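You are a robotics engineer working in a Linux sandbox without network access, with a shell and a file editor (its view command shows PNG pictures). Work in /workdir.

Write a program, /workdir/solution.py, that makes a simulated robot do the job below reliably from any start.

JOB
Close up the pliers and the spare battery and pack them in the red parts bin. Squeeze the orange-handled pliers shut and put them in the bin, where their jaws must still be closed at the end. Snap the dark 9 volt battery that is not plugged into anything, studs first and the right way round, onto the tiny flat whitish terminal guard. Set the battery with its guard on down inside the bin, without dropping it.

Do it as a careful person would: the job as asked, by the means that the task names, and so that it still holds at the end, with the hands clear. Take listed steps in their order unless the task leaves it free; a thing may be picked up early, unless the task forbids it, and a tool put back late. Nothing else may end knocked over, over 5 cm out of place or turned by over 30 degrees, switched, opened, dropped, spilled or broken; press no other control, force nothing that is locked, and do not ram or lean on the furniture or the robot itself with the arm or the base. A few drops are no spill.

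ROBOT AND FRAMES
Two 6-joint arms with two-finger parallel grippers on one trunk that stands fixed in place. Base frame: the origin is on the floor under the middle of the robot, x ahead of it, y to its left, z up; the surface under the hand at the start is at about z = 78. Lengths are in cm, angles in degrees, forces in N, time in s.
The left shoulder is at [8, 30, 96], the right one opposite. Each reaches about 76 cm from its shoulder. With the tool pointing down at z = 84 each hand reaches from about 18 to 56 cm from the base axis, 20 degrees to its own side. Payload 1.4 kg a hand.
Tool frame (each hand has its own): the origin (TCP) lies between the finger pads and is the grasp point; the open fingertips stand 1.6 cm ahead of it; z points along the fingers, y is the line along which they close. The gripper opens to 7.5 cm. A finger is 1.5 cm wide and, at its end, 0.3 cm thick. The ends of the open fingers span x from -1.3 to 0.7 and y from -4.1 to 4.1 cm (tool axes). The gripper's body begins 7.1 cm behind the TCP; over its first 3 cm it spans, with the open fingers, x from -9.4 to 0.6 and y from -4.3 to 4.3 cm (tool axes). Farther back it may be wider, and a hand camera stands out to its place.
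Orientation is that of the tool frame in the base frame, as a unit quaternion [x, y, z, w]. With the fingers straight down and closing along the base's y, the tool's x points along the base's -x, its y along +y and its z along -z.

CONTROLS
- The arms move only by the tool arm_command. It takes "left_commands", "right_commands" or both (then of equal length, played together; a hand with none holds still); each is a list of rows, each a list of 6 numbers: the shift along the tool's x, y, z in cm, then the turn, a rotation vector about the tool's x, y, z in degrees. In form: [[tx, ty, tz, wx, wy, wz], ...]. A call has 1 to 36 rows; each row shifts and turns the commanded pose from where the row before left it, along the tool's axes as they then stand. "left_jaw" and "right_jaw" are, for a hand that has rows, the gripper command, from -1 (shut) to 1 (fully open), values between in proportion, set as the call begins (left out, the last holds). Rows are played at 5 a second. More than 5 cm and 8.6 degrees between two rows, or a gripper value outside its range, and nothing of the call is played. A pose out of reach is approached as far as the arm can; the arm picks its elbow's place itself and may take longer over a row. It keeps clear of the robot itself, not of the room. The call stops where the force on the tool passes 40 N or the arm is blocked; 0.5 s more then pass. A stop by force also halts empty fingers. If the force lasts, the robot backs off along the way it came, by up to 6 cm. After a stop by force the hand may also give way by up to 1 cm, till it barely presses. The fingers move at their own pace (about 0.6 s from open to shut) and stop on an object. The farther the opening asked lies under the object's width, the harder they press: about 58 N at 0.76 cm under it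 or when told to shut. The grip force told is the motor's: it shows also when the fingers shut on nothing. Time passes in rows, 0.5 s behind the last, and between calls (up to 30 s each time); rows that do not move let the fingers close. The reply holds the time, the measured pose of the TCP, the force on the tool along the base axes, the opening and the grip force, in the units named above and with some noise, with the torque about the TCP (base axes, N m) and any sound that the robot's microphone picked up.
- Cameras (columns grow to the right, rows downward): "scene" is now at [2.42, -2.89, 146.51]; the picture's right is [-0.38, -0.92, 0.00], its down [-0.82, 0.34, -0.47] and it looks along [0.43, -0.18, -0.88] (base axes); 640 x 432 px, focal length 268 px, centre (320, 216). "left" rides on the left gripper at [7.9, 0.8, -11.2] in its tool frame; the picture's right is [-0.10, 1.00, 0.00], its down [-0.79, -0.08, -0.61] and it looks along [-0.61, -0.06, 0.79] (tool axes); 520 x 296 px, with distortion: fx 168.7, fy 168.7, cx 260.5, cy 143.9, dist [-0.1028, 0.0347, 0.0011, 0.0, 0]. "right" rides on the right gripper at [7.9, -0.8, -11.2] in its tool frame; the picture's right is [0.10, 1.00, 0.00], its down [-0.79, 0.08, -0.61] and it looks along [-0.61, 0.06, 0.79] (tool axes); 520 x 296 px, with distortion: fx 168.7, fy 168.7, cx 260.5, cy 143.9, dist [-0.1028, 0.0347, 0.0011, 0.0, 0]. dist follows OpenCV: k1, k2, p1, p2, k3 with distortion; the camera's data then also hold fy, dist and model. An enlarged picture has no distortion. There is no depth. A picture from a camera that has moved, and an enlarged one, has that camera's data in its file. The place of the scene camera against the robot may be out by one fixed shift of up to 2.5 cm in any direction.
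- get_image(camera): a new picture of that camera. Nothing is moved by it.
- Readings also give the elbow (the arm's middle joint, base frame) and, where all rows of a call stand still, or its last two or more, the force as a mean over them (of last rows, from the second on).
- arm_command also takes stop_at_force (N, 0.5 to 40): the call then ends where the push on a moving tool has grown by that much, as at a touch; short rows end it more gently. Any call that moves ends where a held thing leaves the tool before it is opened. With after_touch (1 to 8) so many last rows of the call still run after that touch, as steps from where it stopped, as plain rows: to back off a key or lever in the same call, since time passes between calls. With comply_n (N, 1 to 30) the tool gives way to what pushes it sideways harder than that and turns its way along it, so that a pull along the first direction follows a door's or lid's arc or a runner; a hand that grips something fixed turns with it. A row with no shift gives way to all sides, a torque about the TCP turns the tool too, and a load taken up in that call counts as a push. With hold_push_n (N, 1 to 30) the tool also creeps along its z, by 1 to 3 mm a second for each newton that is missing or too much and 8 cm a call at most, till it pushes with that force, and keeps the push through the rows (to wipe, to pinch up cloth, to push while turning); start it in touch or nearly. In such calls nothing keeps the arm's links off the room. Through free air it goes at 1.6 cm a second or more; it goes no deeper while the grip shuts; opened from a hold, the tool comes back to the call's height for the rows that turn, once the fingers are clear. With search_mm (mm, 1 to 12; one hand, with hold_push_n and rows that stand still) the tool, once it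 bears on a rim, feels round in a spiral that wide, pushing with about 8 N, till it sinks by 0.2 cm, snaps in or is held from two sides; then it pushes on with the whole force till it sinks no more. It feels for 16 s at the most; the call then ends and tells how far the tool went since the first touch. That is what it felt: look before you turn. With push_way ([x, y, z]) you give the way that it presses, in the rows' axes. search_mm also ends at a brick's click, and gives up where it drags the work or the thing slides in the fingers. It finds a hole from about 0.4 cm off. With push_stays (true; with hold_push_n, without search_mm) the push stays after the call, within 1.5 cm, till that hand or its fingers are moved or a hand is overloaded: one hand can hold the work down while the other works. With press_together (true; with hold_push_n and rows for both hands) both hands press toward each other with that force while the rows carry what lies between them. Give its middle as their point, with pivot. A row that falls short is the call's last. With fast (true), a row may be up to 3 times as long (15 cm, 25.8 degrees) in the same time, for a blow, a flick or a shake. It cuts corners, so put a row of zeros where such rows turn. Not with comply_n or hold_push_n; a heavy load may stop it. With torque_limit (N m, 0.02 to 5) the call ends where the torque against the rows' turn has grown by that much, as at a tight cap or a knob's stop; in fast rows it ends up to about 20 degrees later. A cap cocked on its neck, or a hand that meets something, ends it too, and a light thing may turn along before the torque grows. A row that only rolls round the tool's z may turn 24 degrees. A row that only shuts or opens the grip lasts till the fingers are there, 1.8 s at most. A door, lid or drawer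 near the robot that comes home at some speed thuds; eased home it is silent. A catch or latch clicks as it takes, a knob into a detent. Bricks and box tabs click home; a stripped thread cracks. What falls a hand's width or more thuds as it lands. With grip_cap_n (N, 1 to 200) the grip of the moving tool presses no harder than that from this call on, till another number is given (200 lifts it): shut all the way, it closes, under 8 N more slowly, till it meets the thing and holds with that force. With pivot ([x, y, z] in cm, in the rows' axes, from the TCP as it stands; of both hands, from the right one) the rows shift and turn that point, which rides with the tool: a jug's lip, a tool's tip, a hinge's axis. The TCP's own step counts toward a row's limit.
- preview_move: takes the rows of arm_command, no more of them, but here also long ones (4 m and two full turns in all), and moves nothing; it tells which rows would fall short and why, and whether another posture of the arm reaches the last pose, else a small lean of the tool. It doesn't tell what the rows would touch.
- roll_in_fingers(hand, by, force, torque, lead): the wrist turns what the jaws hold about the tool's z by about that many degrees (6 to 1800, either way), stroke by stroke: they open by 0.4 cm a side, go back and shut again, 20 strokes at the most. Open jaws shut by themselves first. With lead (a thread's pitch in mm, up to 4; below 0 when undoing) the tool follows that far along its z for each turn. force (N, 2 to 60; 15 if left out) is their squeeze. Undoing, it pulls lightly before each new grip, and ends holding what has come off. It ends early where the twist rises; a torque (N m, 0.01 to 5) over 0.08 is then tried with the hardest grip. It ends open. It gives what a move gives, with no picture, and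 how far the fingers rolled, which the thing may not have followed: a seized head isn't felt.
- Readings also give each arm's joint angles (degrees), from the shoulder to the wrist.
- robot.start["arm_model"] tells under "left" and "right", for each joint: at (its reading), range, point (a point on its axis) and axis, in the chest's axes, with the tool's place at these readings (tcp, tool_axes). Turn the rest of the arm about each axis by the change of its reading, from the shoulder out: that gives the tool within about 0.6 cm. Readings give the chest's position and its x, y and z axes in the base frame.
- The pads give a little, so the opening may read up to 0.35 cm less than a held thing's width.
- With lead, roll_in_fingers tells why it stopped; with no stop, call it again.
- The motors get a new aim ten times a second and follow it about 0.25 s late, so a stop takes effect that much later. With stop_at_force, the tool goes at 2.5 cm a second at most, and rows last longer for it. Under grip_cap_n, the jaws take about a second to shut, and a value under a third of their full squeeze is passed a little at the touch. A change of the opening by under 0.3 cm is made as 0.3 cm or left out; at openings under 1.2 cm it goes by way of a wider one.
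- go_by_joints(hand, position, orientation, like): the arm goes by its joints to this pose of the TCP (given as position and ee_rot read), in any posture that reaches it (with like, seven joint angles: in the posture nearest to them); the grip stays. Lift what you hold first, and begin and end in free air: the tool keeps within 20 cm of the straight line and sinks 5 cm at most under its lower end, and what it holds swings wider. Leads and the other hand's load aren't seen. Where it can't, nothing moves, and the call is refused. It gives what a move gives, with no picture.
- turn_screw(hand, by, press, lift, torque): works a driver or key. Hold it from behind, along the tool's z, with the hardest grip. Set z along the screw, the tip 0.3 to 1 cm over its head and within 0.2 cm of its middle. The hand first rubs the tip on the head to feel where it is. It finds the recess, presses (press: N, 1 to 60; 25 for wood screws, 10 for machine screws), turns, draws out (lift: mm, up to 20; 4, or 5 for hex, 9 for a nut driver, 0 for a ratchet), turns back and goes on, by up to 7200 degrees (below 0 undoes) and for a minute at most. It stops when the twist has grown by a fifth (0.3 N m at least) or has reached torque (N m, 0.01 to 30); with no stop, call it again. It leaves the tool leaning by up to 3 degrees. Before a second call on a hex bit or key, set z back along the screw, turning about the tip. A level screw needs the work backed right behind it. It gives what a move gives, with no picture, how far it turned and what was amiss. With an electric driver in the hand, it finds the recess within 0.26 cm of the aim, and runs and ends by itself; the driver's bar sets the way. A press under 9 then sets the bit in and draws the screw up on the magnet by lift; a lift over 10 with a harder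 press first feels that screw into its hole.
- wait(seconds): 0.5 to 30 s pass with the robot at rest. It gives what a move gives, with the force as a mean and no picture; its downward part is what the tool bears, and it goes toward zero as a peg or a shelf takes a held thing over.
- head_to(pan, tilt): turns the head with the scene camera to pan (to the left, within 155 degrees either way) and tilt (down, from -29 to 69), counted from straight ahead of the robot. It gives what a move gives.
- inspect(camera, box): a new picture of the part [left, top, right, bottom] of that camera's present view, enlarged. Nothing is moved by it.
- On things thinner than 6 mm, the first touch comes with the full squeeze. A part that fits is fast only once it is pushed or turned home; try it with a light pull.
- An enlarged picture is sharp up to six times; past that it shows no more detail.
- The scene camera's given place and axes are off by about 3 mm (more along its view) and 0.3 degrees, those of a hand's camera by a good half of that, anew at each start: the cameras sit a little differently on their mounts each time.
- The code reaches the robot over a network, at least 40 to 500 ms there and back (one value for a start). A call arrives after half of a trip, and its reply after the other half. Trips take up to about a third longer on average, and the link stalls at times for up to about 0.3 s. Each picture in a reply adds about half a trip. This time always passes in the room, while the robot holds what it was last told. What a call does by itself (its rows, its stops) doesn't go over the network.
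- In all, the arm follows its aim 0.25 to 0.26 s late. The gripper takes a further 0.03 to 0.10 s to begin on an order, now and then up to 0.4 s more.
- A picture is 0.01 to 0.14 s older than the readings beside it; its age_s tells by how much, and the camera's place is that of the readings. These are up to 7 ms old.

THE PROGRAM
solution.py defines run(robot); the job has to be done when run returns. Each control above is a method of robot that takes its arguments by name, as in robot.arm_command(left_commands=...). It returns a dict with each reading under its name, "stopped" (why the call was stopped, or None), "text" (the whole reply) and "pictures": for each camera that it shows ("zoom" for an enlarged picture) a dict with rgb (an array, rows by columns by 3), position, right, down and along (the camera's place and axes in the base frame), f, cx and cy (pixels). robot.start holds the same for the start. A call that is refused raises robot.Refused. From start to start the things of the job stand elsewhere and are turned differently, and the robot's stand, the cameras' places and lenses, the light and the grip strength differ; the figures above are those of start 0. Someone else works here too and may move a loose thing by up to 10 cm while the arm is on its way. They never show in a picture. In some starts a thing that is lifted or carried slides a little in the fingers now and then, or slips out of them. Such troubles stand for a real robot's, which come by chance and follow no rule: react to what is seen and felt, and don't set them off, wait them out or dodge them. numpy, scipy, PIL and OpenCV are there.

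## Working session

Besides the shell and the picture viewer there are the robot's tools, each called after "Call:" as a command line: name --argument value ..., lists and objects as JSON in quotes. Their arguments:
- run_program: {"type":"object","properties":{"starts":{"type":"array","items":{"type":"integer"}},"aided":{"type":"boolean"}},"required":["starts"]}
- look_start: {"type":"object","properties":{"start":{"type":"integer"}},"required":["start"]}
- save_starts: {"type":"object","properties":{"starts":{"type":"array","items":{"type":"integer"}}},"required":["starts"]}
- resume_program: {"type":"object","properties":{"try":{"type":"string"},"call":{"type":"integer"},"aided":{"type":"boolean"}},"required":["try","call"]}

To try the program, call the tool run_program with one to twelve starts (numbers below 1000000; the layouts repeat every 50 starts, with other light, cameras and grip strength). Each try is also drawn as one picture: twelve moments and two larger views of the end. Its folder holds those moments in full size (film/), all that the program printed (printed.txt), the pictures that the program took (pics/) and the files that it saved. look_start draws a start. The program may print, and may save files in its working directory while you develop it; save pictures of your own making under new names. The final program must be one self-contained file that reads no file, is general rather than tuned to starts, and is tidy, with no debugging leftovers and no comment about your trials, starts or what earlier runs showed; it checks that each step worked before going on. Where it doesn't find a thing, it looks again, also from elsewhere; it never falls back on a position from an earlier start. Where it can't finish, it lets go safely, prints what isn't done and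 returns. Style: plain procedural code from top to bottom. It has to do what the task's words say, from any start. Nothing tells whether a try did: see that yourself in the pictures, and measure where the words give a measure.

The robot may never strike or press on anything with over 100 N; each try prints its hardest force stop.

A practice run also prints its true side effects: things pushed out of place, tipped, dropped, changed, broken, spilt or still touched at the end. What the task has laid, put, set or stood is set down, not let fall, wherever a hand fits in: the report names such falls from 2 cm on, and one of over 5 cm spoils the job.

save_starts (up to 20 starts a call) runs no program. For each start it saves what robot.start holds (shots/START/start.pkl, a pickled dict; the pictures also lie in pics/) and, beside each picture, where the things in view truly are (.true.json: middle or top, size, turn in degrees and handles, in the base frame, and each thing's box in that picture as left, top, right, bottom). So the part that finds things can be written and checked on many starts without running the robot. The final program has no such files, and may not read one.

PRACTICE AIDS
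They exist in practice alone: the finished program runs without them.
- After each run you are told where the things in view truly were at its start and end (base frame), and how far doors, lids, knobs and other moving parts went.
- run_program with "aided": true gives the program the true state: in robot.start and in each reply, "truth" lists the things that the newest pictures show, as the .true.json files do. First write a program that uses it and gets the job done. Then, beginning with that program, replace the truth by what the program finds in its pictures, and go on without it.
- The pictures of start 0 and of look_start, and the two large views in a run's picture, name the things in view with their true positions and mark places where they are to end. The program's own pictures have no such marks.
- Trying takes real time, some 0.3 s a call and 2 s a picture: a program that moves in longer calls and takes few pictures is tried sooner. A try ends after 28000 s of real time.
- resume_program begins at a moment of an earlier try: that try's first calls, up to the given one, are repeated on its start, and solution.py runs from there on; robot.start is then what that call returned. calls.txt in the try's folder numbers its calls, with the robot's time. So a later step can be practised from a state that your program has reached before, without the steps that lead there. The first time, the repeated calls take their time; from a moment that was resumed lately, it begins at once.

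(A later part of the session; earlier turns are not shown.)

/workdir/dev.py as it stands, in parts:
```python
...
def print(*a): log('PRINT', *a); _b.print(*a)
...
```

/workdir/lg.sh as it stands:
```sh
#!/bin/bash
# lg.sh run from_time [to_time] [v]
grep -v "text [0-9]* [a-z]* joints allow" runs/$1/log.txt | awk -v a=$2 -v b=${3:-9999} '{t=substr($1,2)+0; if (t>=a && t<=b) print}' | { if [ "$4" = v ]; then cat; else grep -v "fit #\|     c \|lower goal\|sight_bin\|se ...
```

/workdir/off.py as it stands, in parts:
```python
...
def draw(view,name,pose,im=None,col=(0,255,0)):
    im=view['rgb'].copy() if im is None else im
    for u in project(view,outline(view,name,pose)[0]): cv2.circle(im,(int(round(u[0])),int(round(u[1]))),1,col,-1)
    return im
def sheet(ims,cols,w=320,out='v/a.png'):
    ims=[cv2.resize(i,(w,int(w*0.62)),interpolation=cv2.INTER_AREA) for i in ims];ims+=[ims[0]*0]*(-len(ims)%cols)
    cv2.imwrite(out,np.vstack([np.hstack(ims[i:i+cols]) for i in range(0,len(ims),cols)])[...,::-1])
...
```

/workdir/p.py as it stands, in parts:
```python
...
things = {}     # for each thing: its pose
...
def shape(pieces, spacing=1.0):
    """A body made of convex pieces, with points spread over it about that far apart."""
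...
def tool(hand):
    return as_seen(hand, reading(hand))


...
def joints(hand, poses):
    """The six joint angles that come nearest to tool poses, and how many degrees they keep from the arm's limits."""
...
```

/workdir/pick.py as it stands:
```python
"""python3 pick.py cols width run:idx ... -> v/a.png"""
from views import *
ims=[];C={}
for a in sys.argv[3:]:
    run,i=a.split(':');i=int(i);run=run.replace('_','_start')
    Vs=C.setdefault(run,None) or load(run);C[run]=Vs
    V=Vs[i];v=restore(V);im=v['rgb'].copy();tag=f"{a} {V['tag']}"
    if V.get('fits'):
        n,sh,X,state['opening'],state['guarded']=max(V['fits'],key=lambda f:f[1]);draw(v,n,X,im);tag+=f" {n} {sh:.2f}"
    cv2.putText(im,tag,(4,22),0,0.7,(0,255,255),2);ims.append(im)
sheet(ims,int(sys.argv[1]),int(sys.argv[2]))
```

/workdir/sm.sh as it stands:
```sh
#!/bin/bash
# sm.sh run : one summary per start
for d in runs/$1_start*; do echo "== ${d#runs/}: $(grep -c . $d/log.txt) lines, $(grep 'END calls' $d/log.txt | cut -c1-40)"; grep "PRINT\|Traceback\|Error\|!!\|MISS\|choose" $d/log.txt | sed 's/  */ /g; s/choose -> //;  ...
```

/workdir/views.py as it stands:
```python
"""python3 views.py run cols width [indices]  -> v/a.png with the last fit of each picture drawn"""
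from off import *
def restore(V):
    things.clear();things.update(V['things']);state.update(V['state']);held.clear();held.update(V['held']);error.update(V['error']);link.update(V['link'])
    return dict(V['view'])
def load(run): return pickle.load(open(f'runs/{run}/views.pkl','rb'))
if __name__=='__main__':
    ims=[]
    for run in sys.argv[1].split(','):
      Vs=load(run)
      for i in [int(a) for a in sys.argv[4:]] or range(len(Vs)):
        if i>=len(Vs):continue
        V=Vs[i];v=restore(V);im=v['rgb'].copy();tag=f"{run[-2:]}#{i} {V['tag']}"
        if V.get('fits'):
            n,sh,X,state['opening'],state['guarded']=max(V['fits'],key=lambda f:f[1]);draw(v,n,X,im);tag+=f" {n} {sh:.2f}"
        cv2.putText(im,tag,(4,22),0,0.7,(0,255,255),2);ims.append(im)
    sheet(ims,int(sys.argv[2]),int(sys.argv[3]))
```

View /workdir/runs/034_start29/film.png

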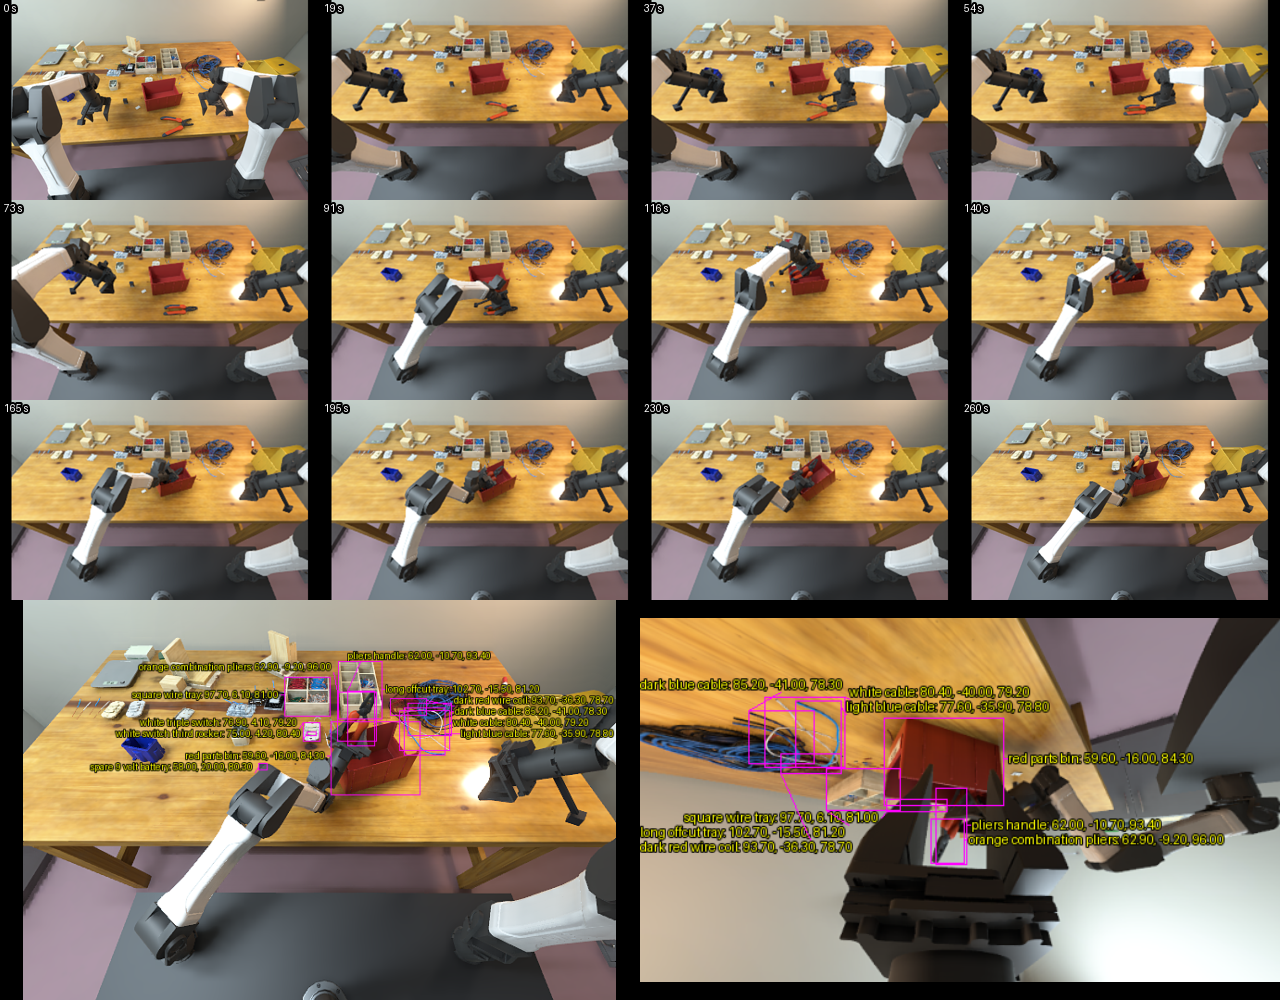

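```bash
cd /workdir && ./lg.sh 034_start29 175 270 v | grep -v "fit #\|set_gap" | cut -c1-220 | head -50; grep -n "text" runs/034_start29/log.txt | cut -c1-250 | head; python3 - <<'EOF'
from views import *
Vs=load('034_start29')
for i,V in enumerate(Vs):
    if 100<V['link']['clock']: 
        restore(V);print(i,V['tag'],round(V['link']['clock']),V['call'],V['link']['left_joint angles'],joints('left',tool('left'))[0][0],tool('left')[:3,3],V['link']['left_contact_force'],[(f[0][:3],round(float(f[1]),2)) for f in V.get('fits',[])][-1:],V['T']['red parts bin']['centre'],V['T']['red parts bin']['yaw'])
EOF
```

```text
[176] PRINT Trouble: the left hand was held up.
[180] PRINT Trouble: the left hand was held up.
[180] route -> left to [36.8 38.35 98.33] q [ 25. -1. 105. 63. -33. 66.] least -0.20 top 103 call 137
[186] PRINT Trouble: the left hand was held up.
[186] route -> left to [36.78 38.36 98.35] q [ 25. -1. 105. 63. -33. 66.] least -0.16 top 106 call 141
[191] PRINT Trouble: the left hand was held up.
[191] route -> left to [36.76 38.37 98.36] q [ 25. -1. 105. 63. -33. 66.] least -0.24 top 103 call 145
[197] PRINT Trouble: the left hand was held up.
[197] route -> left to [36.75 38.37 98.37] q [ 25. -1. 105. 63. -33. 66.] least 1.15 top 115 call 149
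[202] PRINT Trouble: the left hand was held up.
[202] route -> left to [36.72 38.39 98.37] q [ 25. -1. 105. 63. -33. 66.] least 0.41 top 106 call 153
[206] PRINT Trouble: the left hand was held up.
[206] route -> left to [36.7 38.4 98.37] q [ 25. -1. 105. 63. -33. 66.] least 1.78 top 115 call 156
[210] PRINT Trouble: the left hand was held up.
[210] route -> left to [36.69 38.41 98.37] q [ 25. -1. 105. 63. -33. 66.] least 0.01 top 103 call 159
[215] PRINT Trouble: the left hand was held up.
[215] route -> left to [36.68 38.42 98.37] q [ 25. -1. 105. 63. -33. 66.] least 0.97 top 109 call 163
[219] text 167 left hand out of reach, approached as far as the arm can: row 3 (row 3: joint 4 at its end (1 is at the shoulder); short by 1.0 cm and 1.0 degrees)
[221] PRINT Trouble: the left arm is at the end of its reach.
[221] route -> left to [36.68 38.42 98.37] q [ 25. -1. 105. 63. -33. 66.] least 0.39 top 113 call 167
[226] PRINT Trouble: the left hand was held up.
[226] route -> left to [36.66 38.43 98.37] q [ 25. -1. 105. 63. -33. 66.] least 0.10 top 104 call 171
[231] PRINT Trouble: the left hand was held up.
[231] route -> left to [36.67 38.43 98.37] q [ 25. -1. 105. 63. -33. 66.] least 0.05 top 110 call 175
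[236] PRINT Trouble: the left hand was held up.
[236] route -> left to [36.66 38.44 98.36] q [ 25. -1. 105. 63. -33. 66.] least 0.41 top 113 call 179
[241] PRINT Trouble: the left hand was held up.
[241] route -> left to [36.64 38.45 98.34] q [ 25. -1. 105. 63. -33. 66.] least 0.01 top 108 call 183
[246] PRINT Trouble: the left hand was held up.
[246] choose -> pliers left width 6.33 grip z [ 0.64 -0.07 -0.76] goal [ 46.96 -22.33 78. ] y-60.0 t0.0 final True
[246] route -> left to [ 44.84 -17.88 83.79] q [-50. 60. 52. 29. -9. 12.] least 0.50 top 108 call 187
[252] lower goal [61.46 -9.8 88.58]
[253] c [61.43 -9.77 93.67] r [-0.22 -0.31 0.15] F [-2.7, 6.4, 27.3] gap 6.3 strain [ 1.96 -0.89 -5.59] 
[254] c [61.42 -9.75 93.7 ] r [-0.56 -0.38 0.03] F [-0.1, 3.0, 27.5] gap 6.3 strain [ 1.88 -0.86 -6.21] 
[255] c [61.41 -9.74 93.7 ] r [-0.69 -0.7 0.13] F [-0.8, 4.7, 28.3] gap 6.3 strain [ 1.8 -0.83 -6.79] 
[256] c [61.41 -9.74 93.68] r [-0.64 -0.73 0.23] F [-0.7, 3.9, 28.2] gap 6.3 strain [ 1.72 -0.79 -7.37] 
[257] c [61.4 -9.72 93.62] r [-0.51 -0.69 0.17] F [2.5, 2.2, 28.9] gap 6.3 strain [ 1.64 -0.77 -7.91] 
[258] c [61.32 -9.79 93.56] r [-0.37 -0.72 -0.31] F [4.5, 0.8, 26.6] gap 6.3 strain [ 1.63 -0.67 -8.44] 
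[258] text 198 stopped in row 1 (left hand): the arm was blocked (hand on something outside); the commanded pose is now the measured one
[258] !! arm_command 198 stopped in row 1 (left hand): the arm was blocked (hand on something outside); the commanded pose is now the measured one None
[260] c [61.12 -8.82 95.14] r [-2.53 -2.16 0.32] F [-8.9, 9.6, 8.1] gap 6.3 strain [0. 0. 0.] 
[260] PRINT Trouble: stopped in row 1 (left hand): the arm was blocked (hand on something outside); the commanded pose is now the measured one.
[260] PRINT Not done: the pliers are not packed shut; the guard is not on the battery; the battery is not packed.
[260] END calls 198 real 322 cpu 23 {'head_to': (1, 0.79), 'get_image': (1, 0.74), 'arm_command': (170, 1.49), 'inspect': (21, 0.98), 'wait': (5, 1.03)}
[260] truth bin [59.4, -15.8, 84.3] y19.0 t0
[260] truth battery [58.0, 20.0, 80.3] y-90.0 t0
[260] truth guard [53.8, 11.8, 78.3] y-54.0 t0
[260] truth pliers [62.7, -8.9, 96.1] y-63.0 t76 pivot [63.1, -11.6, 99.7] open -0.0
1:[1]   text 2 taken
186:[219]   text 167 left hand out of reach, approached as far as the arm can: row 3 (row 3: joint 4 at its end (1 is at the shoulder); short by 1.0 cm and 1.0 degrees)
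207:[258]   text 198 stopped in row 1 (left hand): the arm was blocked (hand on something outside); the commanded pose is now the measured one
17 left 110 80 [30.3, 55.2, 0.0, 42.7, 35.8, 77.9, -33.4] [-30.3  55.2  42.7  35.8 -12.1  33.4] [61.7 -2.7 93.3] [-13.9, 8.4, -6.1] [('pli', 0.5)] [59.1, -4.3, 84.2] 10.0
18 left 116 84 [28.7, 56.6, 0.0, 40.6, 41.9, 71.8, -35.5] [-28.8  56.7  40.4  42.1 -18.1  35.4] [60.4 -1.9 92. ] [-7.6, 2.8, -5.0] [('bin', 0.77)] [59.0, -4.1, 84.3] 10.0
19 left 121 88 [29.0, 62.8, 0.0, 35.5, 39.1, 71.6, -32.9] [-29.   62.8  35.7  39.  -18.4  33. ] [61.6 -3.3 89.4] [-0.5, 1.4, -1.7] [('bin', 0.78)] [59.0, -4.1, 84.3] 10.0
20 left 130 97 [29.9, 68.9, 0.0, 32.8, 34.9, 72.7, -33.9] [-29.9  68.9  32.9  34.8 -17.3  33.9] [62.5 -4.7 85.6] [8.0, -3.0, 5.2] [('pli', 0.52)] [59.2, -4.3, 84.3] 9.0
```

```bash
cd /workdir && ls runs/034_start29/film; sed -n '96,120p' runs/034_start29/calls.txt | tr '\n' '|'; python3 - <<'EOF'
from views import *
ims=[]
for f in sorted(__import__('glob').glob('runs/034_start29/film/*'))[6:10]:
    im=cv2.imread(f);print(im.shape);H,W=im.shape[:2];ims.append(cv2.resize(im[int(H*.08):int(H*.6),int(W*.35):int(W*.8)],(800,620),interpolation=cv2.INTER_CUBIC))
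cv2.imwrite('v/b.png',np.vstack([np.hstack(ims[:2]),np.hstack(ims[2:])]))
EOF
python3 pick.py 2 700 034_29:17 034_29:18 034_29:19 034_29:20
```

```text
00_0s.png
01_19s.png
02_37s.png
03_54s.png
04_73s.png
05_91s.png
06_116s.png
07_140s.png
08_165s.png
09_195s.png
10_230s.png
11_260s.png
96 130.0 s arm_command|97 130.2 s inspect|98 132.8 s arm_command|99 134.0 s arm_command|100 135.0 s arm_command|101 136.0 s arm_command|102 137.1 s arm_command|103 138.4 s arm_command|104 139.3 s arm_command|105 140.3 s arm_command|106 141.4 s arm_command|107 142.4 s arm_command|108 143.4 s arm_command|109 144.4 s arm_command|110 145.6 s arm_command|111 146.8 s arm_command|112 148.3 s arm_command|113 149.7 s arm_command|114 151.2 s arm_command|115 152.4 s arm_command|116 153.6 s arm_command|117 155.0 s arm_command|118 156.2 s arm_command|119 157.3 s arm_command|120 158.8 s arm_command|(400, 640, 3)
(400, 640, 3)
(400, 640, 3)
(400, 640, 3)
```

View /workdir/v/b.png

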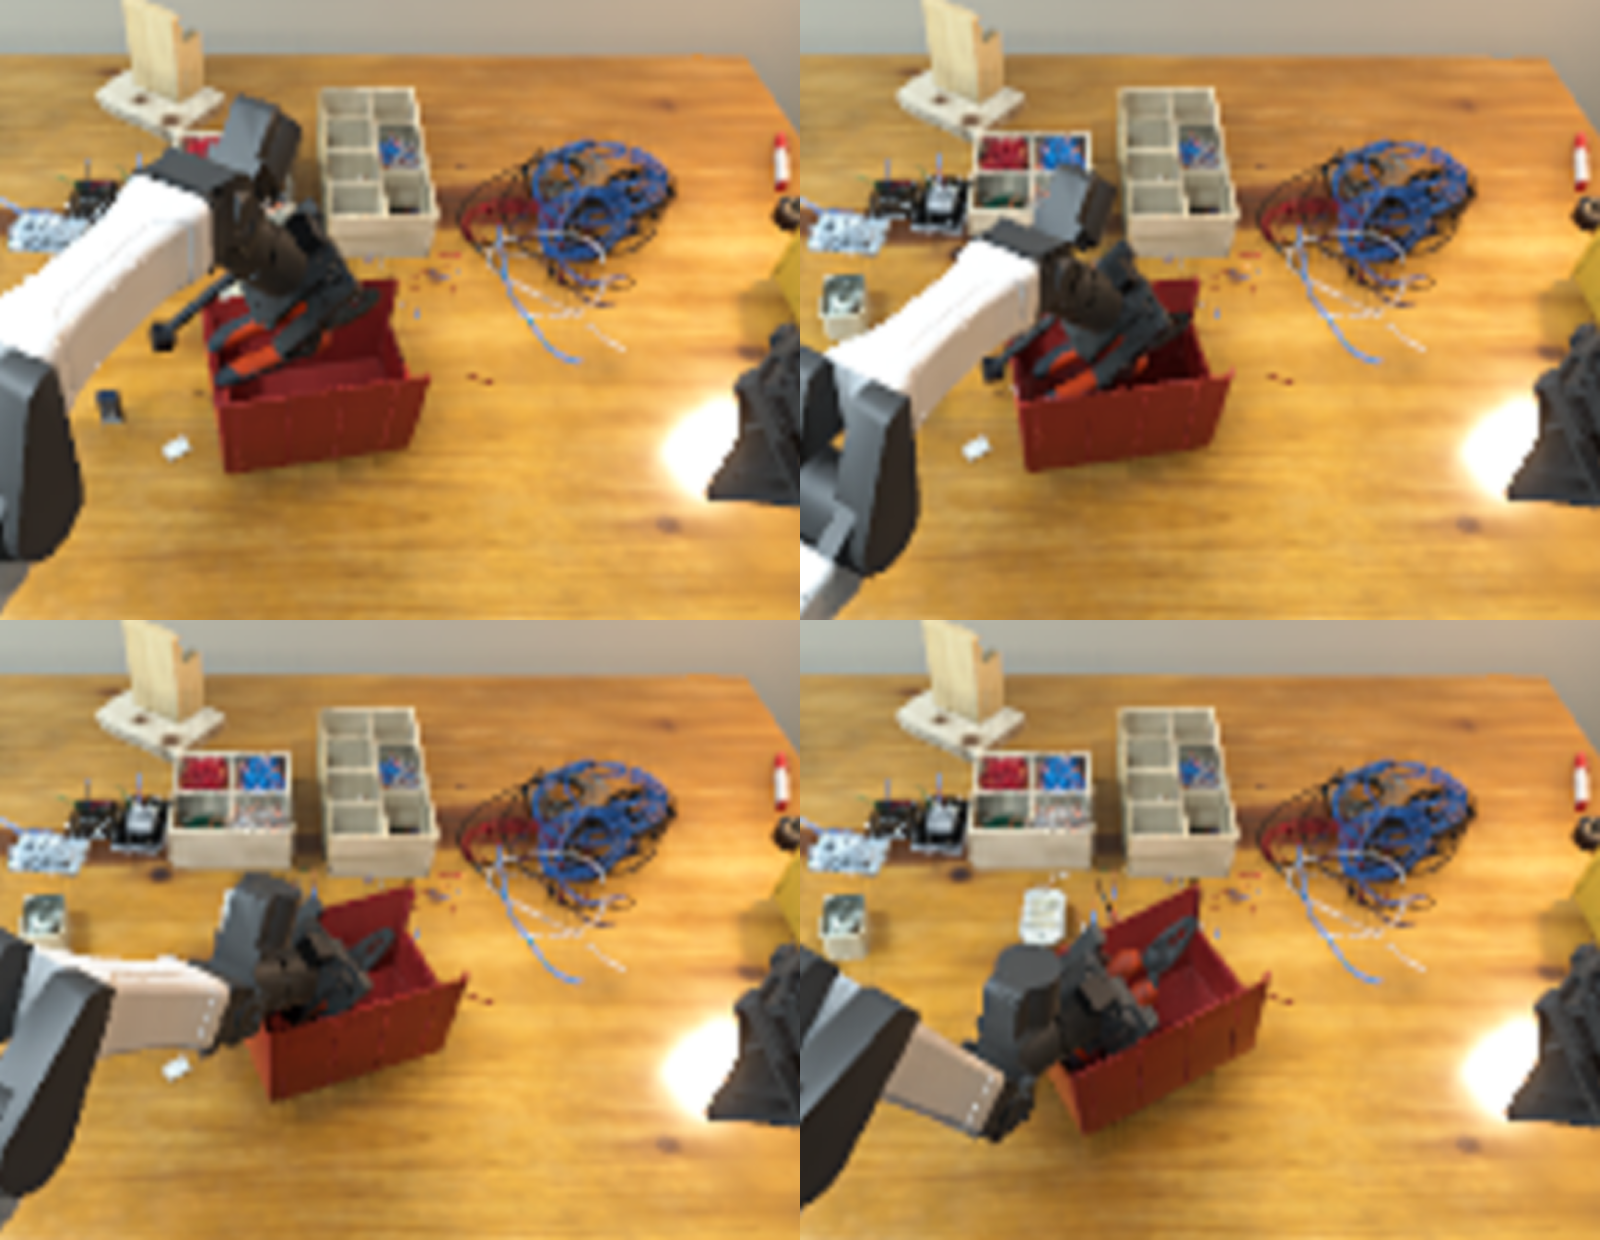

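View /workdir/v/a.png

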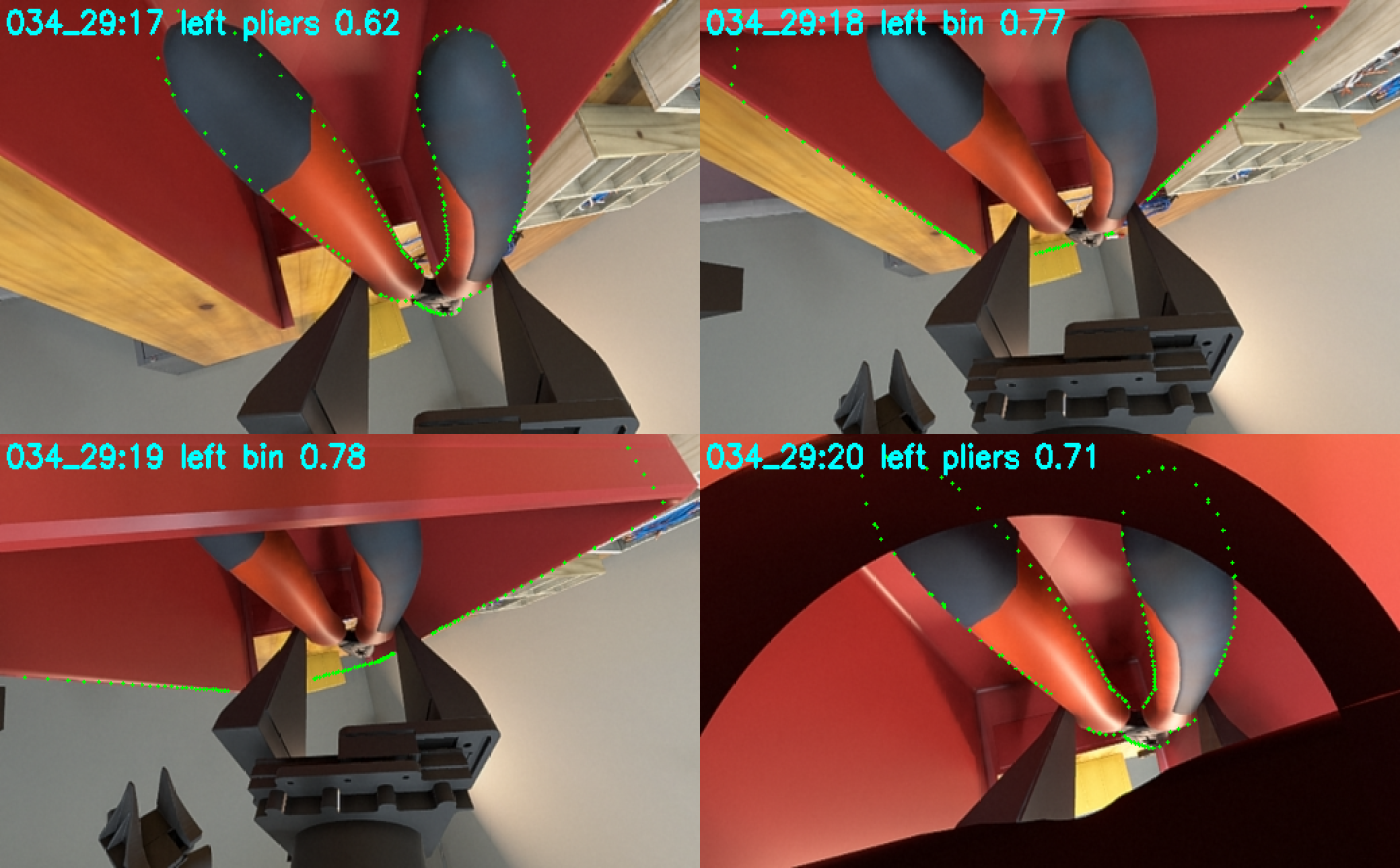

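```bash
cd /workdir && ./sm.sh 034 | grep -A32 "start30\|start33\|start37" | grep -v "MISS\|snap" | cut -c1-100 | awk '/^== /{p=($2~/start(30|33|37)/)} p' | head -90
```

```text
== 034_start30: 1374 lines, [1526] END calls 950 real 1899 cpu 507 {
[53] pliers right width 6.5 goal [ 61.71 -16.12 79.2 ] y-86.3 t15.6 final True
[79] pliers right width 6.41 goal [ 60.92 -16.08 79. ] y-85.2 t10.3 final True
[222] battery left width 2.6 goal [48. 15. 78.] y-30.0 t0.0 final False
[259] battery left width 2.52 goal [51. 15. 78.] y-30.0 t0.0 final False
[274] battery left width 2.52 goal [42. 6. 78.] y150.0 t0.0 final False
[315] battery left width 2.6 goal [36.41 12.14 78.6 ] y56.4 t0.0 final True
[348] battery left width 2.52 goal [36.41 12.14 78.6 ] y56.4 t0.0 final True
[418] battery left width 2.52 goal [36. 9. 78.4] y60.0 t0.0 final False
[453] battery right width 1.7 goal [ 56.32 -18.82 78.99] y-0.5 t6.5 final True
[496] battery right width 1.62 goal [ 56.31 -19.06 79.01] y-0.1 t7.1 final True
[565] PRINT Trouble: no hand has room to move the battery.
[602] PRINT Trouble: no hand has room to move the battery.
[631] PRINT Trouble: no hand has room to move the battery.
[737] PRINT Trouble: the battery cannot be found.
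[793] PRINT Trouble: no hand has room to move the battery.
[829] PRINT Trouble: no hand has room to move the battery.
[865] PRINT Trouble: no hand has room to move the battery.
[981] PRINT Trouble: the battery cannot be found.
[1014] PRINT Trouble: no hand has room to move the battery.
[1056] PRINT Trouble: no hand has room to move the battery.
[1098] PRINT Trouble: no hand has room to move the battery.
[1221] PRINT Trouble: the battery cannot be found.
[1255] PRINT Trouble: no hand has room to squeeze the pliers.
[1324] PRINT Trouble: no hand has room to move the battery.
[1369] PRINT Trouble: no hand has room to move the battery.
[1488] PRINT Trouble: the battery cannot be found.
[1526] PRINT Trouble: no hand has room to move the battery.
[1526] PRINT Not done: the battery is not packed.
== 034_start33: 912 lines, [863] END calls 589 real 1064 cpu 216 {'
[51] pliers right width 6.5 goal [ 61.91 -14.03 78.77] y-88.3 t12.9 final True
[88] pliers right width 6.47 goal [ 61.98 -13.99 79.07] y-88.0 t13.7 final True
[253] battery left width 2.6 goal [53.55 10.86 78.6 ] y-41.3 t0.0 final True
[288] battery left width 2.55 goal [53.55 10.86 78.6 ] y-41.3 t0.0 final True
[305] battery left width 2.55 goal [53.55 10.86 78.6 ] y-41.3 t0.0 final True
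[367] battery left width 2.52 goal [36. 12. 78.4] y-150.0 t0.0 final False
[404] battery right width 1.7 goal [ 56.92 -17.4 78.93] y-173.3 t4.5 final True
[451] battery right width 1.65 goal [ 57.75 -16.51 78.93] y-172.5 t4.9 final True
[571] PRINT Trouble: no hand has room to move the battery.
[608] PRINT Trouble: no hand has room to move the battery.
[742] PRINT Trouble: no hand has room to move the battery.
[863] PRINT Done.
== 034_start37: 988 lines, [911] END calls 751 real 1161 cpu 208 {'
[49] pliers right width 6.5 goal [ 69.3 -12.9 79.41] y-79.3 t29.6 final True
[76] pliers right width 6.45 goal [ 69.26 -12.9 79.39] y-79.4 t29.0 final True
[163] guard left width 2.0 goal [57. 12. 78.] y180.0 t0.0 final True
[201] guard left width 1.92 goal [57. 12. 78.] y180.0 t0.0 final True
[227] battery left width 2.6 goal [56.93 11.88 78.6 ] y178.1 t0.0 final True
[253] battery left width 2.51 goal [56.93 11.88 78.6 ] y178.1 t0.0 final True
[269] battery left width 2.51 goal [56.93 11.88 78.6 ] y178.1 t0.0 final True
[457] battery left width 2.54 goal [42. 15. 78.4] y-150.0 t0.0 final False
[490] battery right width 1.7 goal [ 64.37 -14.43 78.95] y171.8 t5.8 final True
[532] battery right width 1.62 goal [ 63.65 -13.91 78.82] y174.5 t1.2 final True
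[620] PRINT Trouble: no hand has room to move the battery.
[644] PRINT Trouble: no hand has room to move the battery.
[677] PRINT Trouble: no hand has room to move the battery.
[718] PRINT Trouble: no hand has room to move the battery.
[750] PRINT Trouble: no hand has room to move the battery.
[782] PRINT Trouble: no hand has room to move the battery.
[804] PRINT Trouble: no hand has room to move the battery.
[911] PRINT Done.
```

```bash
cd /workdir && ./lg.sh 034_start30 420 800 | grep -v "route\|look_out" | cut -c1-190 | head -50; echo; ./lg.sh 034_start32 520 660 | grep -v "route" | cut -c1-200
```

```text
[431] check_grip -> slid 0.07 gap 2.52 in tool [ 0.58 -0.19 4.64] now [35.91 8.96 82.47] y59.9 t0.2 TRUE [37.2, 8.8, 84.7] y60.0 t1
[446] lower -> left height 0.01 off [ 0.13 -0.11 0.06] [-0.24 -0.27 -0.25] F [3.9, -3.0, 4.5]
[453] look -> left battery [36.27 8.74 78.4 ] y59.7 t0.0 err [-0.88 0.59 -0.14] [ 0.45 1.09 -1.78] TRUE [37.4, 8.7, 80.7] y60.0 t0
[453] choose -> battery right width 1.7 grip z [ 0.34 0. -0.94] goal [ 56.32 -18.82 78.99] y-0.5 t6.5 final True
[476] look -> right battery [35.98 9.51 78.4 ] y62.2 t0.0 err [-0.59 -1.85 -1.05] [-8.62 2.31 2.09] TRUE [37.4, 8.7, 80.7] y60.0 t0
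[481] look -> right battery [36.02 9.43 78.4 ] y60.0 t0.0 err [-0.6 -1.84 -1.3 ] [-8.79 2.27 2.08] TRUE [37.4, 8.7, 80.7] y60.0 t0
[489] lower -> right height 0.03 off [0.15 0.09 0.03] [ 0.11 -0.2 -0.27] F [-2.9, -4.2, 1.4]
[496] check_grip -> slid 0.42 gap 1.62 in tool [ 1.65 -0. 4.12] now [36.02 9.02 82.57] y59.1 t0.6 TRUE [37.4, 8.6, 84.5] y60.0 t0
[496] choose -> battery right width 1.62 grip z [ 0.35 0. -0.93] goal [ 56.31 -19.06 79.01] y-0.1 t7.1 final True
[511] check_grip -> slid 0.00 gap 1.62 in tool [ 1.65 -0. 4.12] now [ 56.01 -19.01 83.1 ] y0.0 t7.4 TRUE [56.3, -19.0, 85.4] y2.0 t7
[526] lower -> right height -0.19 off [-0.19 -0.11 -0.14] [-0.05 0.46 -0.12] F [-9.1, -1.8, -0.9]
[543] find -> bin [ 59.25 -11.88 78. ] y-0.2 t0.0 share 0.90 open 0 head -1.14 TRUE [60.0, -12.2, 84.2] y0.0 t0
[543] find -> pliers None share 0.00 open 0 head -1.14 TRUE [62.3, -12.9, 79.3] y-84.0 t0 pivot [61.5, -17.3, 79.3] open 0.0
[543] find -> battery [68.87 -3.03 79.01] y167.1 t90.0 share 0.29 open 0 head -1.14 TRUE [56.5, -19.1, 81.1] y0.0 t0
[557] find -> pliers [ 60.56 -17.62 78.4 ] y-85.2 t0.0 share 0.80 open 0 head -1.14 TRUE [62.3, -12.9, 79.3] y-84.0 t0 pivot [61.5, -17.3, 79.3] open 0.0
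[565] PRINT Trouble: no hand has room to move the battery.
[565] find -> bin [ 59.25 -11.88 78. ] y-0.2 t0.0 share 0.90 open 0 head -1.15 TRUE [60.0, -12.2, 84.2] y0.0 t0
[565] find -> pliers None share 0.00 open 0 head -1.15 TRUE [62.3, -12.9, 79.3] y-84.0 t0 pivot [61.5, -17.3, 79.3] open 0.0
[565] find -> battery [68.85 -3.05 79.01] y167.0 t90.0 share 0.37 open 0 head -1.15 TRUE [56.5, -19.1, 81.1] y0.0 t0
[586] find -> pliers [ 60.89 -16.55 78.4 ] y-85.5 t0.0 share 0.39 open 0 head -1.15 TRUE [62.3, -12.9, 79.3] y-84.0 t0 pivot [61.5, -17.3, 79.3] open 0.0
[602] PRINT Trouble: no hand has room to move the battery.
[602] find -> bin [ 59.25 -11.88 78. ] y-0.2 t0.0 share 0.90 open 0 head -1.14 TRUE [60.0, -12.2, 84.2] y0.0 t0
[602] find -> pliers None share 0.00 open 0 head -1.14 TRUE [62.3, -12.9, 79.3] y-84.0 t0 pivot [61.5, -17.3, 79.3] open 0.0
[602] find -> battery [68.79 -3.05 79.01] y166.1 t90.0 share 0.37 open 0 head -1.14 TRUE [56.5, -19.1, 81.1] y0.0 t0
[624] find -> pliers [ 60.71 -17.84 78.4 ] y-85.0 t0.0 share 0.81 open 0 head -1.14 TRUE [62.3, -12.9, 79.3] y-84.0 t0 pivot [61.5, -17.3, 79.3] open 0.0
[631] PRINT Trouble: no hand has room to move the battery.
[631] find -> bin [ 59.24 -11.88 78. ] y-0.2 t0.0 share 0.90 open 0 head -1.15 TRUE [60.0, -12.2, 84.2] y0.0 t0
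[648] find -> pliers [ 61.1 -16.62 78.4 ] y-85.3 t0.0 share 0.60 open 0 head -1.15 TRUE [62.3, -12.9, 79.3] y-84.0 t0 pivot [61.5, -17.3, 79.3] open 0.0
[648] find -> battery None share 0.51 open 0 head -1.15 TRUE [56.5, -19.1, 81.1] y0.0 t0
[671] find -> battery None share 0.34 open 0 head -1.15 TRUE [56.5, -19.1, 81.1] y0.0 t0
[686] find -> battery None share 0.19 open 0 head -1.15 TRUE [56.5, -19.1, 81.1] y0.0 t0
[704] find -> battery None share 0.00 open 0 head -1.15 TRUE [56.5, -19.1, 81.1] y0.0 t0
[718] find -> battery None share 0.18 open 0 head -1.15 TRUE [56.5, -19.1, 81.1] y0.0 t0
[733] find -> battery None share 0.00 open 0 head -1.15 TRUE [56.5, -19.1, 81.1] y0.0 t0
[737] PRINT Trouble: the battery cannot be found.
[737] find -> bin [ 59.25 -11.88 78. ] y-0.2 t0.0 share 0.89 open 0 head -1.14 TRUE [60.0, -12.2, 84.2] y0.0 t0
[737] find -> pliers None share 0.00 open 0 head -1.14 TRUE [62.3, -12.9, 79.3] y-84.0 t0 pivot [61.5, -17.3, 79.3] open 0.0
[737] find -> battery [68.88 -3.03 79.01] y167.1 t90.0 share 0.47 open 0 head -1.14 TRUE [56.5, -19.1, 81.1] y0.0 t0
[751] find -> pliers None share 0.56 open 0 head -1.14 TRUE [62.3, -12.9, 79.3] y-84.0 t0 pivot [61.5, -17.3, 79.3] open 0.0
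[775] find -> pliers [ 60.84 -16.85 78.4 ] y-85.4 t0.0 share 0.62 open 0 head -1.14 TRUE [62.3, -12.9, 79.3] y-84.0 t0 pivot [61.5, -17.3, 79.3] open 0.0
[793] PRINT Trouble: no hand has room to move the battery.
[793] find -> bin [ 59.25 -11.88 78. ] y-0.2 t0.0 share 0.90 open 0 head -1.14 TRUE [60.0, -12.2, 84.2] y0.0 t0
[793] find -> pliers None share 0.00 open 0 head -1.14 TRUE [62.3, -12.9, 79.3] y-84.0 t0 pivot [61.5, -17.3, 79.3] open 0.0
[793] find -> battery [68.84 -3.05 79.01] y166.5 t90.0 share 0.37 open 0 head -1.14 TRUE [56.5, -19.1, 81.1] y0.0 t0

[521] check_grip -> slid 3.07 gap 2.52 in tool [-2.88 0.17 4.01] now [ 45.62 -19.02 85.53] y91.4 t38.6 TRUE [44.2, -18.2, 87.2] y91.0 t6
[521] choose -> battery right width 2.52 grip z [ 0. 0.59 -0.8 ] goal [ 49.93 -17.39 79. ] y-157.2 t7.3 final True
[543] check_grip -> slid 0.04 gap 2.52 in tool [-2.89 0.19 4.04] now [ 49.32 -17.15 84.27] y-164.3 t10.3 TRUE [50.7, -18.4, 87.0] y-165.0 t30
[557] check_grip -> slid 0.10 gap 2.52 in tool [-2.95 0.19 4.12] now [ 49.92 -17.42 83.04] y-156.9 t7.4 TRUE [51.3, -18.3, 86.0] y-157.0 t38
[577] lower -> right height -0.80 off [-0.02 -0.11 -0.73] [-0.44 0.01 0.02] F [1.0, 0.5, 1.5]
[596] find -> bin [ 46.07 -11.24 78. ] y0.0 t0.0 share 0.88 open 0 head -0.15 TRUE [47.3, -10.6, 84.2] y0.0 t0
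[596] find -> pliers None share 0.95 open 0 head -0.15 TRUE [47.2, -10.7, 79.3] y-84.0 t0 pivot [46.3, -15.1, 79.3] open -0.0
[596] find -> battery [ 51.27 -20.92 79.41] y-152.9 t90.0 share 0.92 open 0 head -0.15 TRUE [51.3, -18.0, 79.3] y-153.0 t92
[616] look_out -> right [ 38.54 -23.59 101.66] shown 365
[616] find -> pliers None share 0.60 open 0 head -0.15 TRUE [47.2, -10.7, 79.3] y-84.0 t0 pivot [46.3, -15.1, 79.3] open -0.0
[636] look_out -> right [ 47.13 -23.1 95.25] shown 418
[636] find -> pliers [ 45. -15.35 78.4 ] y-85.3 t0.0 share 0.70 open 0 head -0.15 TRUE [47.2, -10.7, 79.3] y-84.0 t0 pivot [46.3, -15.1, 79.3] open -0.0
[652] PRINT Done.
[652] END calls 488 real 833 cpu 109 {'head_to': (1, 0.87), 'get_image': (1, 0.66), 'arm_command': (346, 1.5), 'inspect': (123, 0.84), 'wait': (17, 1.1)}
[652] truth bin [47.3, -10.6, 84.2] y0.0 t0
[652] truth battery [51.3, -18.0, 79.3] y-153.0 t92
[652] truth guard [52.4, -20.2, 79.4] y-153.0 t92
[652] truth pliers [47.2, -10.7, 79.3] y-84.0 t0 pivot [46.3, -15.1, 79.3] open -0.0
```

```bash
cd /workdir && python3 - <<'EOF'
from views import *
for run,a,b in (('034_start30',535,545),('034_start33',500,572),('034_start37',600,622),('034_start32',470,560)):
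  Vs=load(run)
  for i,V in enumerate(Vs):
    F=V.get('fits',[])
    if a<V['link']['clock']<b and F and F[0][0]=='battery': print(run,i,V['tag'],round(V['link']['clock']),[round(float(f[1]),2) for f in F][:34])
EOF
./lg.sh 034_start32 440 522 | cut -c1-200
```

```text
034_start30 92 scene 543 [0.61, 0.52, 0.64, 0.66, 0.29, 0.33, 0.65]
034_start30 93 scene 543 [0.19, 0.29, 0.2, 0.23, 0.22, 0.19, 0.3]
034_start30 94 scene 543 [0.09, 0.3, 0.25, 0.25, 0.27, 0.25, 0.29]
034_start33 82 scene 501 [0.35, 0.28, 0.43, 0.64, 0.6, 0.64, 0.64]
034_start33 83 scene 501 [0.22, 0.22, 0.31, 0.31, 0.3, 0.3, 0.22]
034_start33 84 scene 501 [0.3, 0.31, 0.62, 0.61, 0.53, 0.53, 0.61]
034_start33 103 scene 571 [0.64]
034_start33 104 scene 571 [0.32, 0.35, 0.6, 0.65, 0.63, 0.63, 0.65]
034_start33 105 scene 571 [0.23, 0.23, 0.19, 0.36, 0.3, 0.3, 0.36]
034_start33 106 scene 571 [0.32, 0.24, 0.61, 0.61, 0.53, 0.54, 0.61]
034_start37 140 scene 620 [0.63]
034_start37 141 scene 620 [0.35, 0.49, 0.47, 0.48, 0.41, 0.42, 0.48]
034_start37 142 scene 620 [0.41, 0.41, 0.48, 0.5, 0.5, 0.66, 0.65]
034_start37 143 scene 620 [0.18, 0.21, 0.22, 0.4, 0.24, 0.36, 0.4]
034_start32 86 right 480 [0.71]
034_start32 87 right 482 [0.86]
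034_start32 88 right 499 [0.93]
034_start32 94 right 521 [0.55, 0.97, 0.96, 0.38, 0.49, 0.26, 0.4, 0.4, 0.59, 0.32, 0.36, 0.45, 0.52, 0.58, 0.61, 0.61, 0.6, 0.58, 0.55, 0.63, 0.57, 0.68, 0.47, 0.69, 0.71, 0.22, 0.67, 0.54, 0.6, 0.6, 0.62]
034_start32 99 right 543 [0.92]
034_start32 103 right 557 [0.95]
[448] lower -> left height -0.58 off [ 0.11 -0.11 -0.55] [-0.26 -0.26 0.03] F [-1.3, 0.7, 4.7]
[454] look -> left battery [24.05 11.84 78.4 ] y-120.2 t0.0 err [-1.45 -0.3 0.07] [-1.43 -3.07 -0.07] TRUE [25.3, 11.4, 80.7] y-120.0 t0
[454] choose -> battery right width 2.6 grip z [ 0. 0. -1.] goal [ 41.51 -17.99 78.86] y88.8 t2.2 final True
[454] route -> left to [34.55 37.7 99.07] q [ 25. -1. 105. 63. -33. 66.] least 3.09 top 99 call 364
[469] route -> right to [24.14 11.79 87.1 ] q [ 71. 52. 54. 75. 1. -79.] least 2.52 top 103 call 369
[480] look -> right battery [24.05 11.84 78.4 ] y-120.2 t0.0 err [-1.35 1.01 -0.41] [ 0.42 -0.2 -0.92] TRUE [25.3, 11.4, 80.7] y-120.0 t0
[482] look -> right battery [24.24 11.79 78.4 ] y-120.7 t0.0 err [-1.4 1. -0.53] [ 0.56 -0.67 -0.92] TRUE [25.3, 11.4, 80.7] y-120.0 t0
[492] lower -> right height 0.06 off [-0.04 -0.04 0.06] [ 0.02 -0.04 -0.06] F [0.7, 0.8, 2.1]
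[499] check_grip -> slid 0.19 gap 2.52 in tool [-0.25 0.17 4.69] now [23.98 11.77 82.7 ] y-120.5 t0.2 TRUE [25.2, 11.3, 85.0] y-120.0 t0
[499] choose -> battery right width 2.52 grip z [ 0. 0. -1.] goal [ 41.51 -18.04 78.99] y92.5 t6.5 final True
[499] route -> right to [ 41.43 -17.71 87.67] q [18. 42. 70. 72. -6. 15.] least 1.27 top 100 call 394
[521] check_grip -> slid 3.07 gap 2.52 in tool [-2.88 0.17 4.01] now [ 45.62 -19.02 85.53] y91.4 t38.6 TRUE [44.2, -18.2, 87.2] y91.0 t6
[521] choose -> battery right width 2.52 grip z [ 0. 0.59 -0.8 ] goal [ 49.93 -17.39 79. ] y-157.2 t7.3 final True
[521] route -> right to [ 49.46 -17.42 87.92] q [ 33. 51. 67. 66. -37. -77.] least 1.23 top 95 call 406
```

```bash
cd /workdir && python3 pick.py 4 440 034_30:92 034_33:84 034_37:142 034_33:82 034_32:88 034_32:94 034_32:99 034_32:103; python3 - <<'EOF'
from views import *
V=load('034_start32')[94];v=restore(V)
ims=[draw(v,'battery',things['battery'])]+[draw(v,'battery',V['fits'][k][2]) for k in (0,1)]
sheet(ims,3,580,'v/b.png')
a=cv2.imread('v/a.png');b=cv2.imread('v/b.png');b=np.pad(b,((0,0),(0,a.shape[1]-b.shape[1]),(0,0)));cv2.imwrite('v/a.png',np.vstack([a,b]))
EOF
```

```text
(no output)
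```

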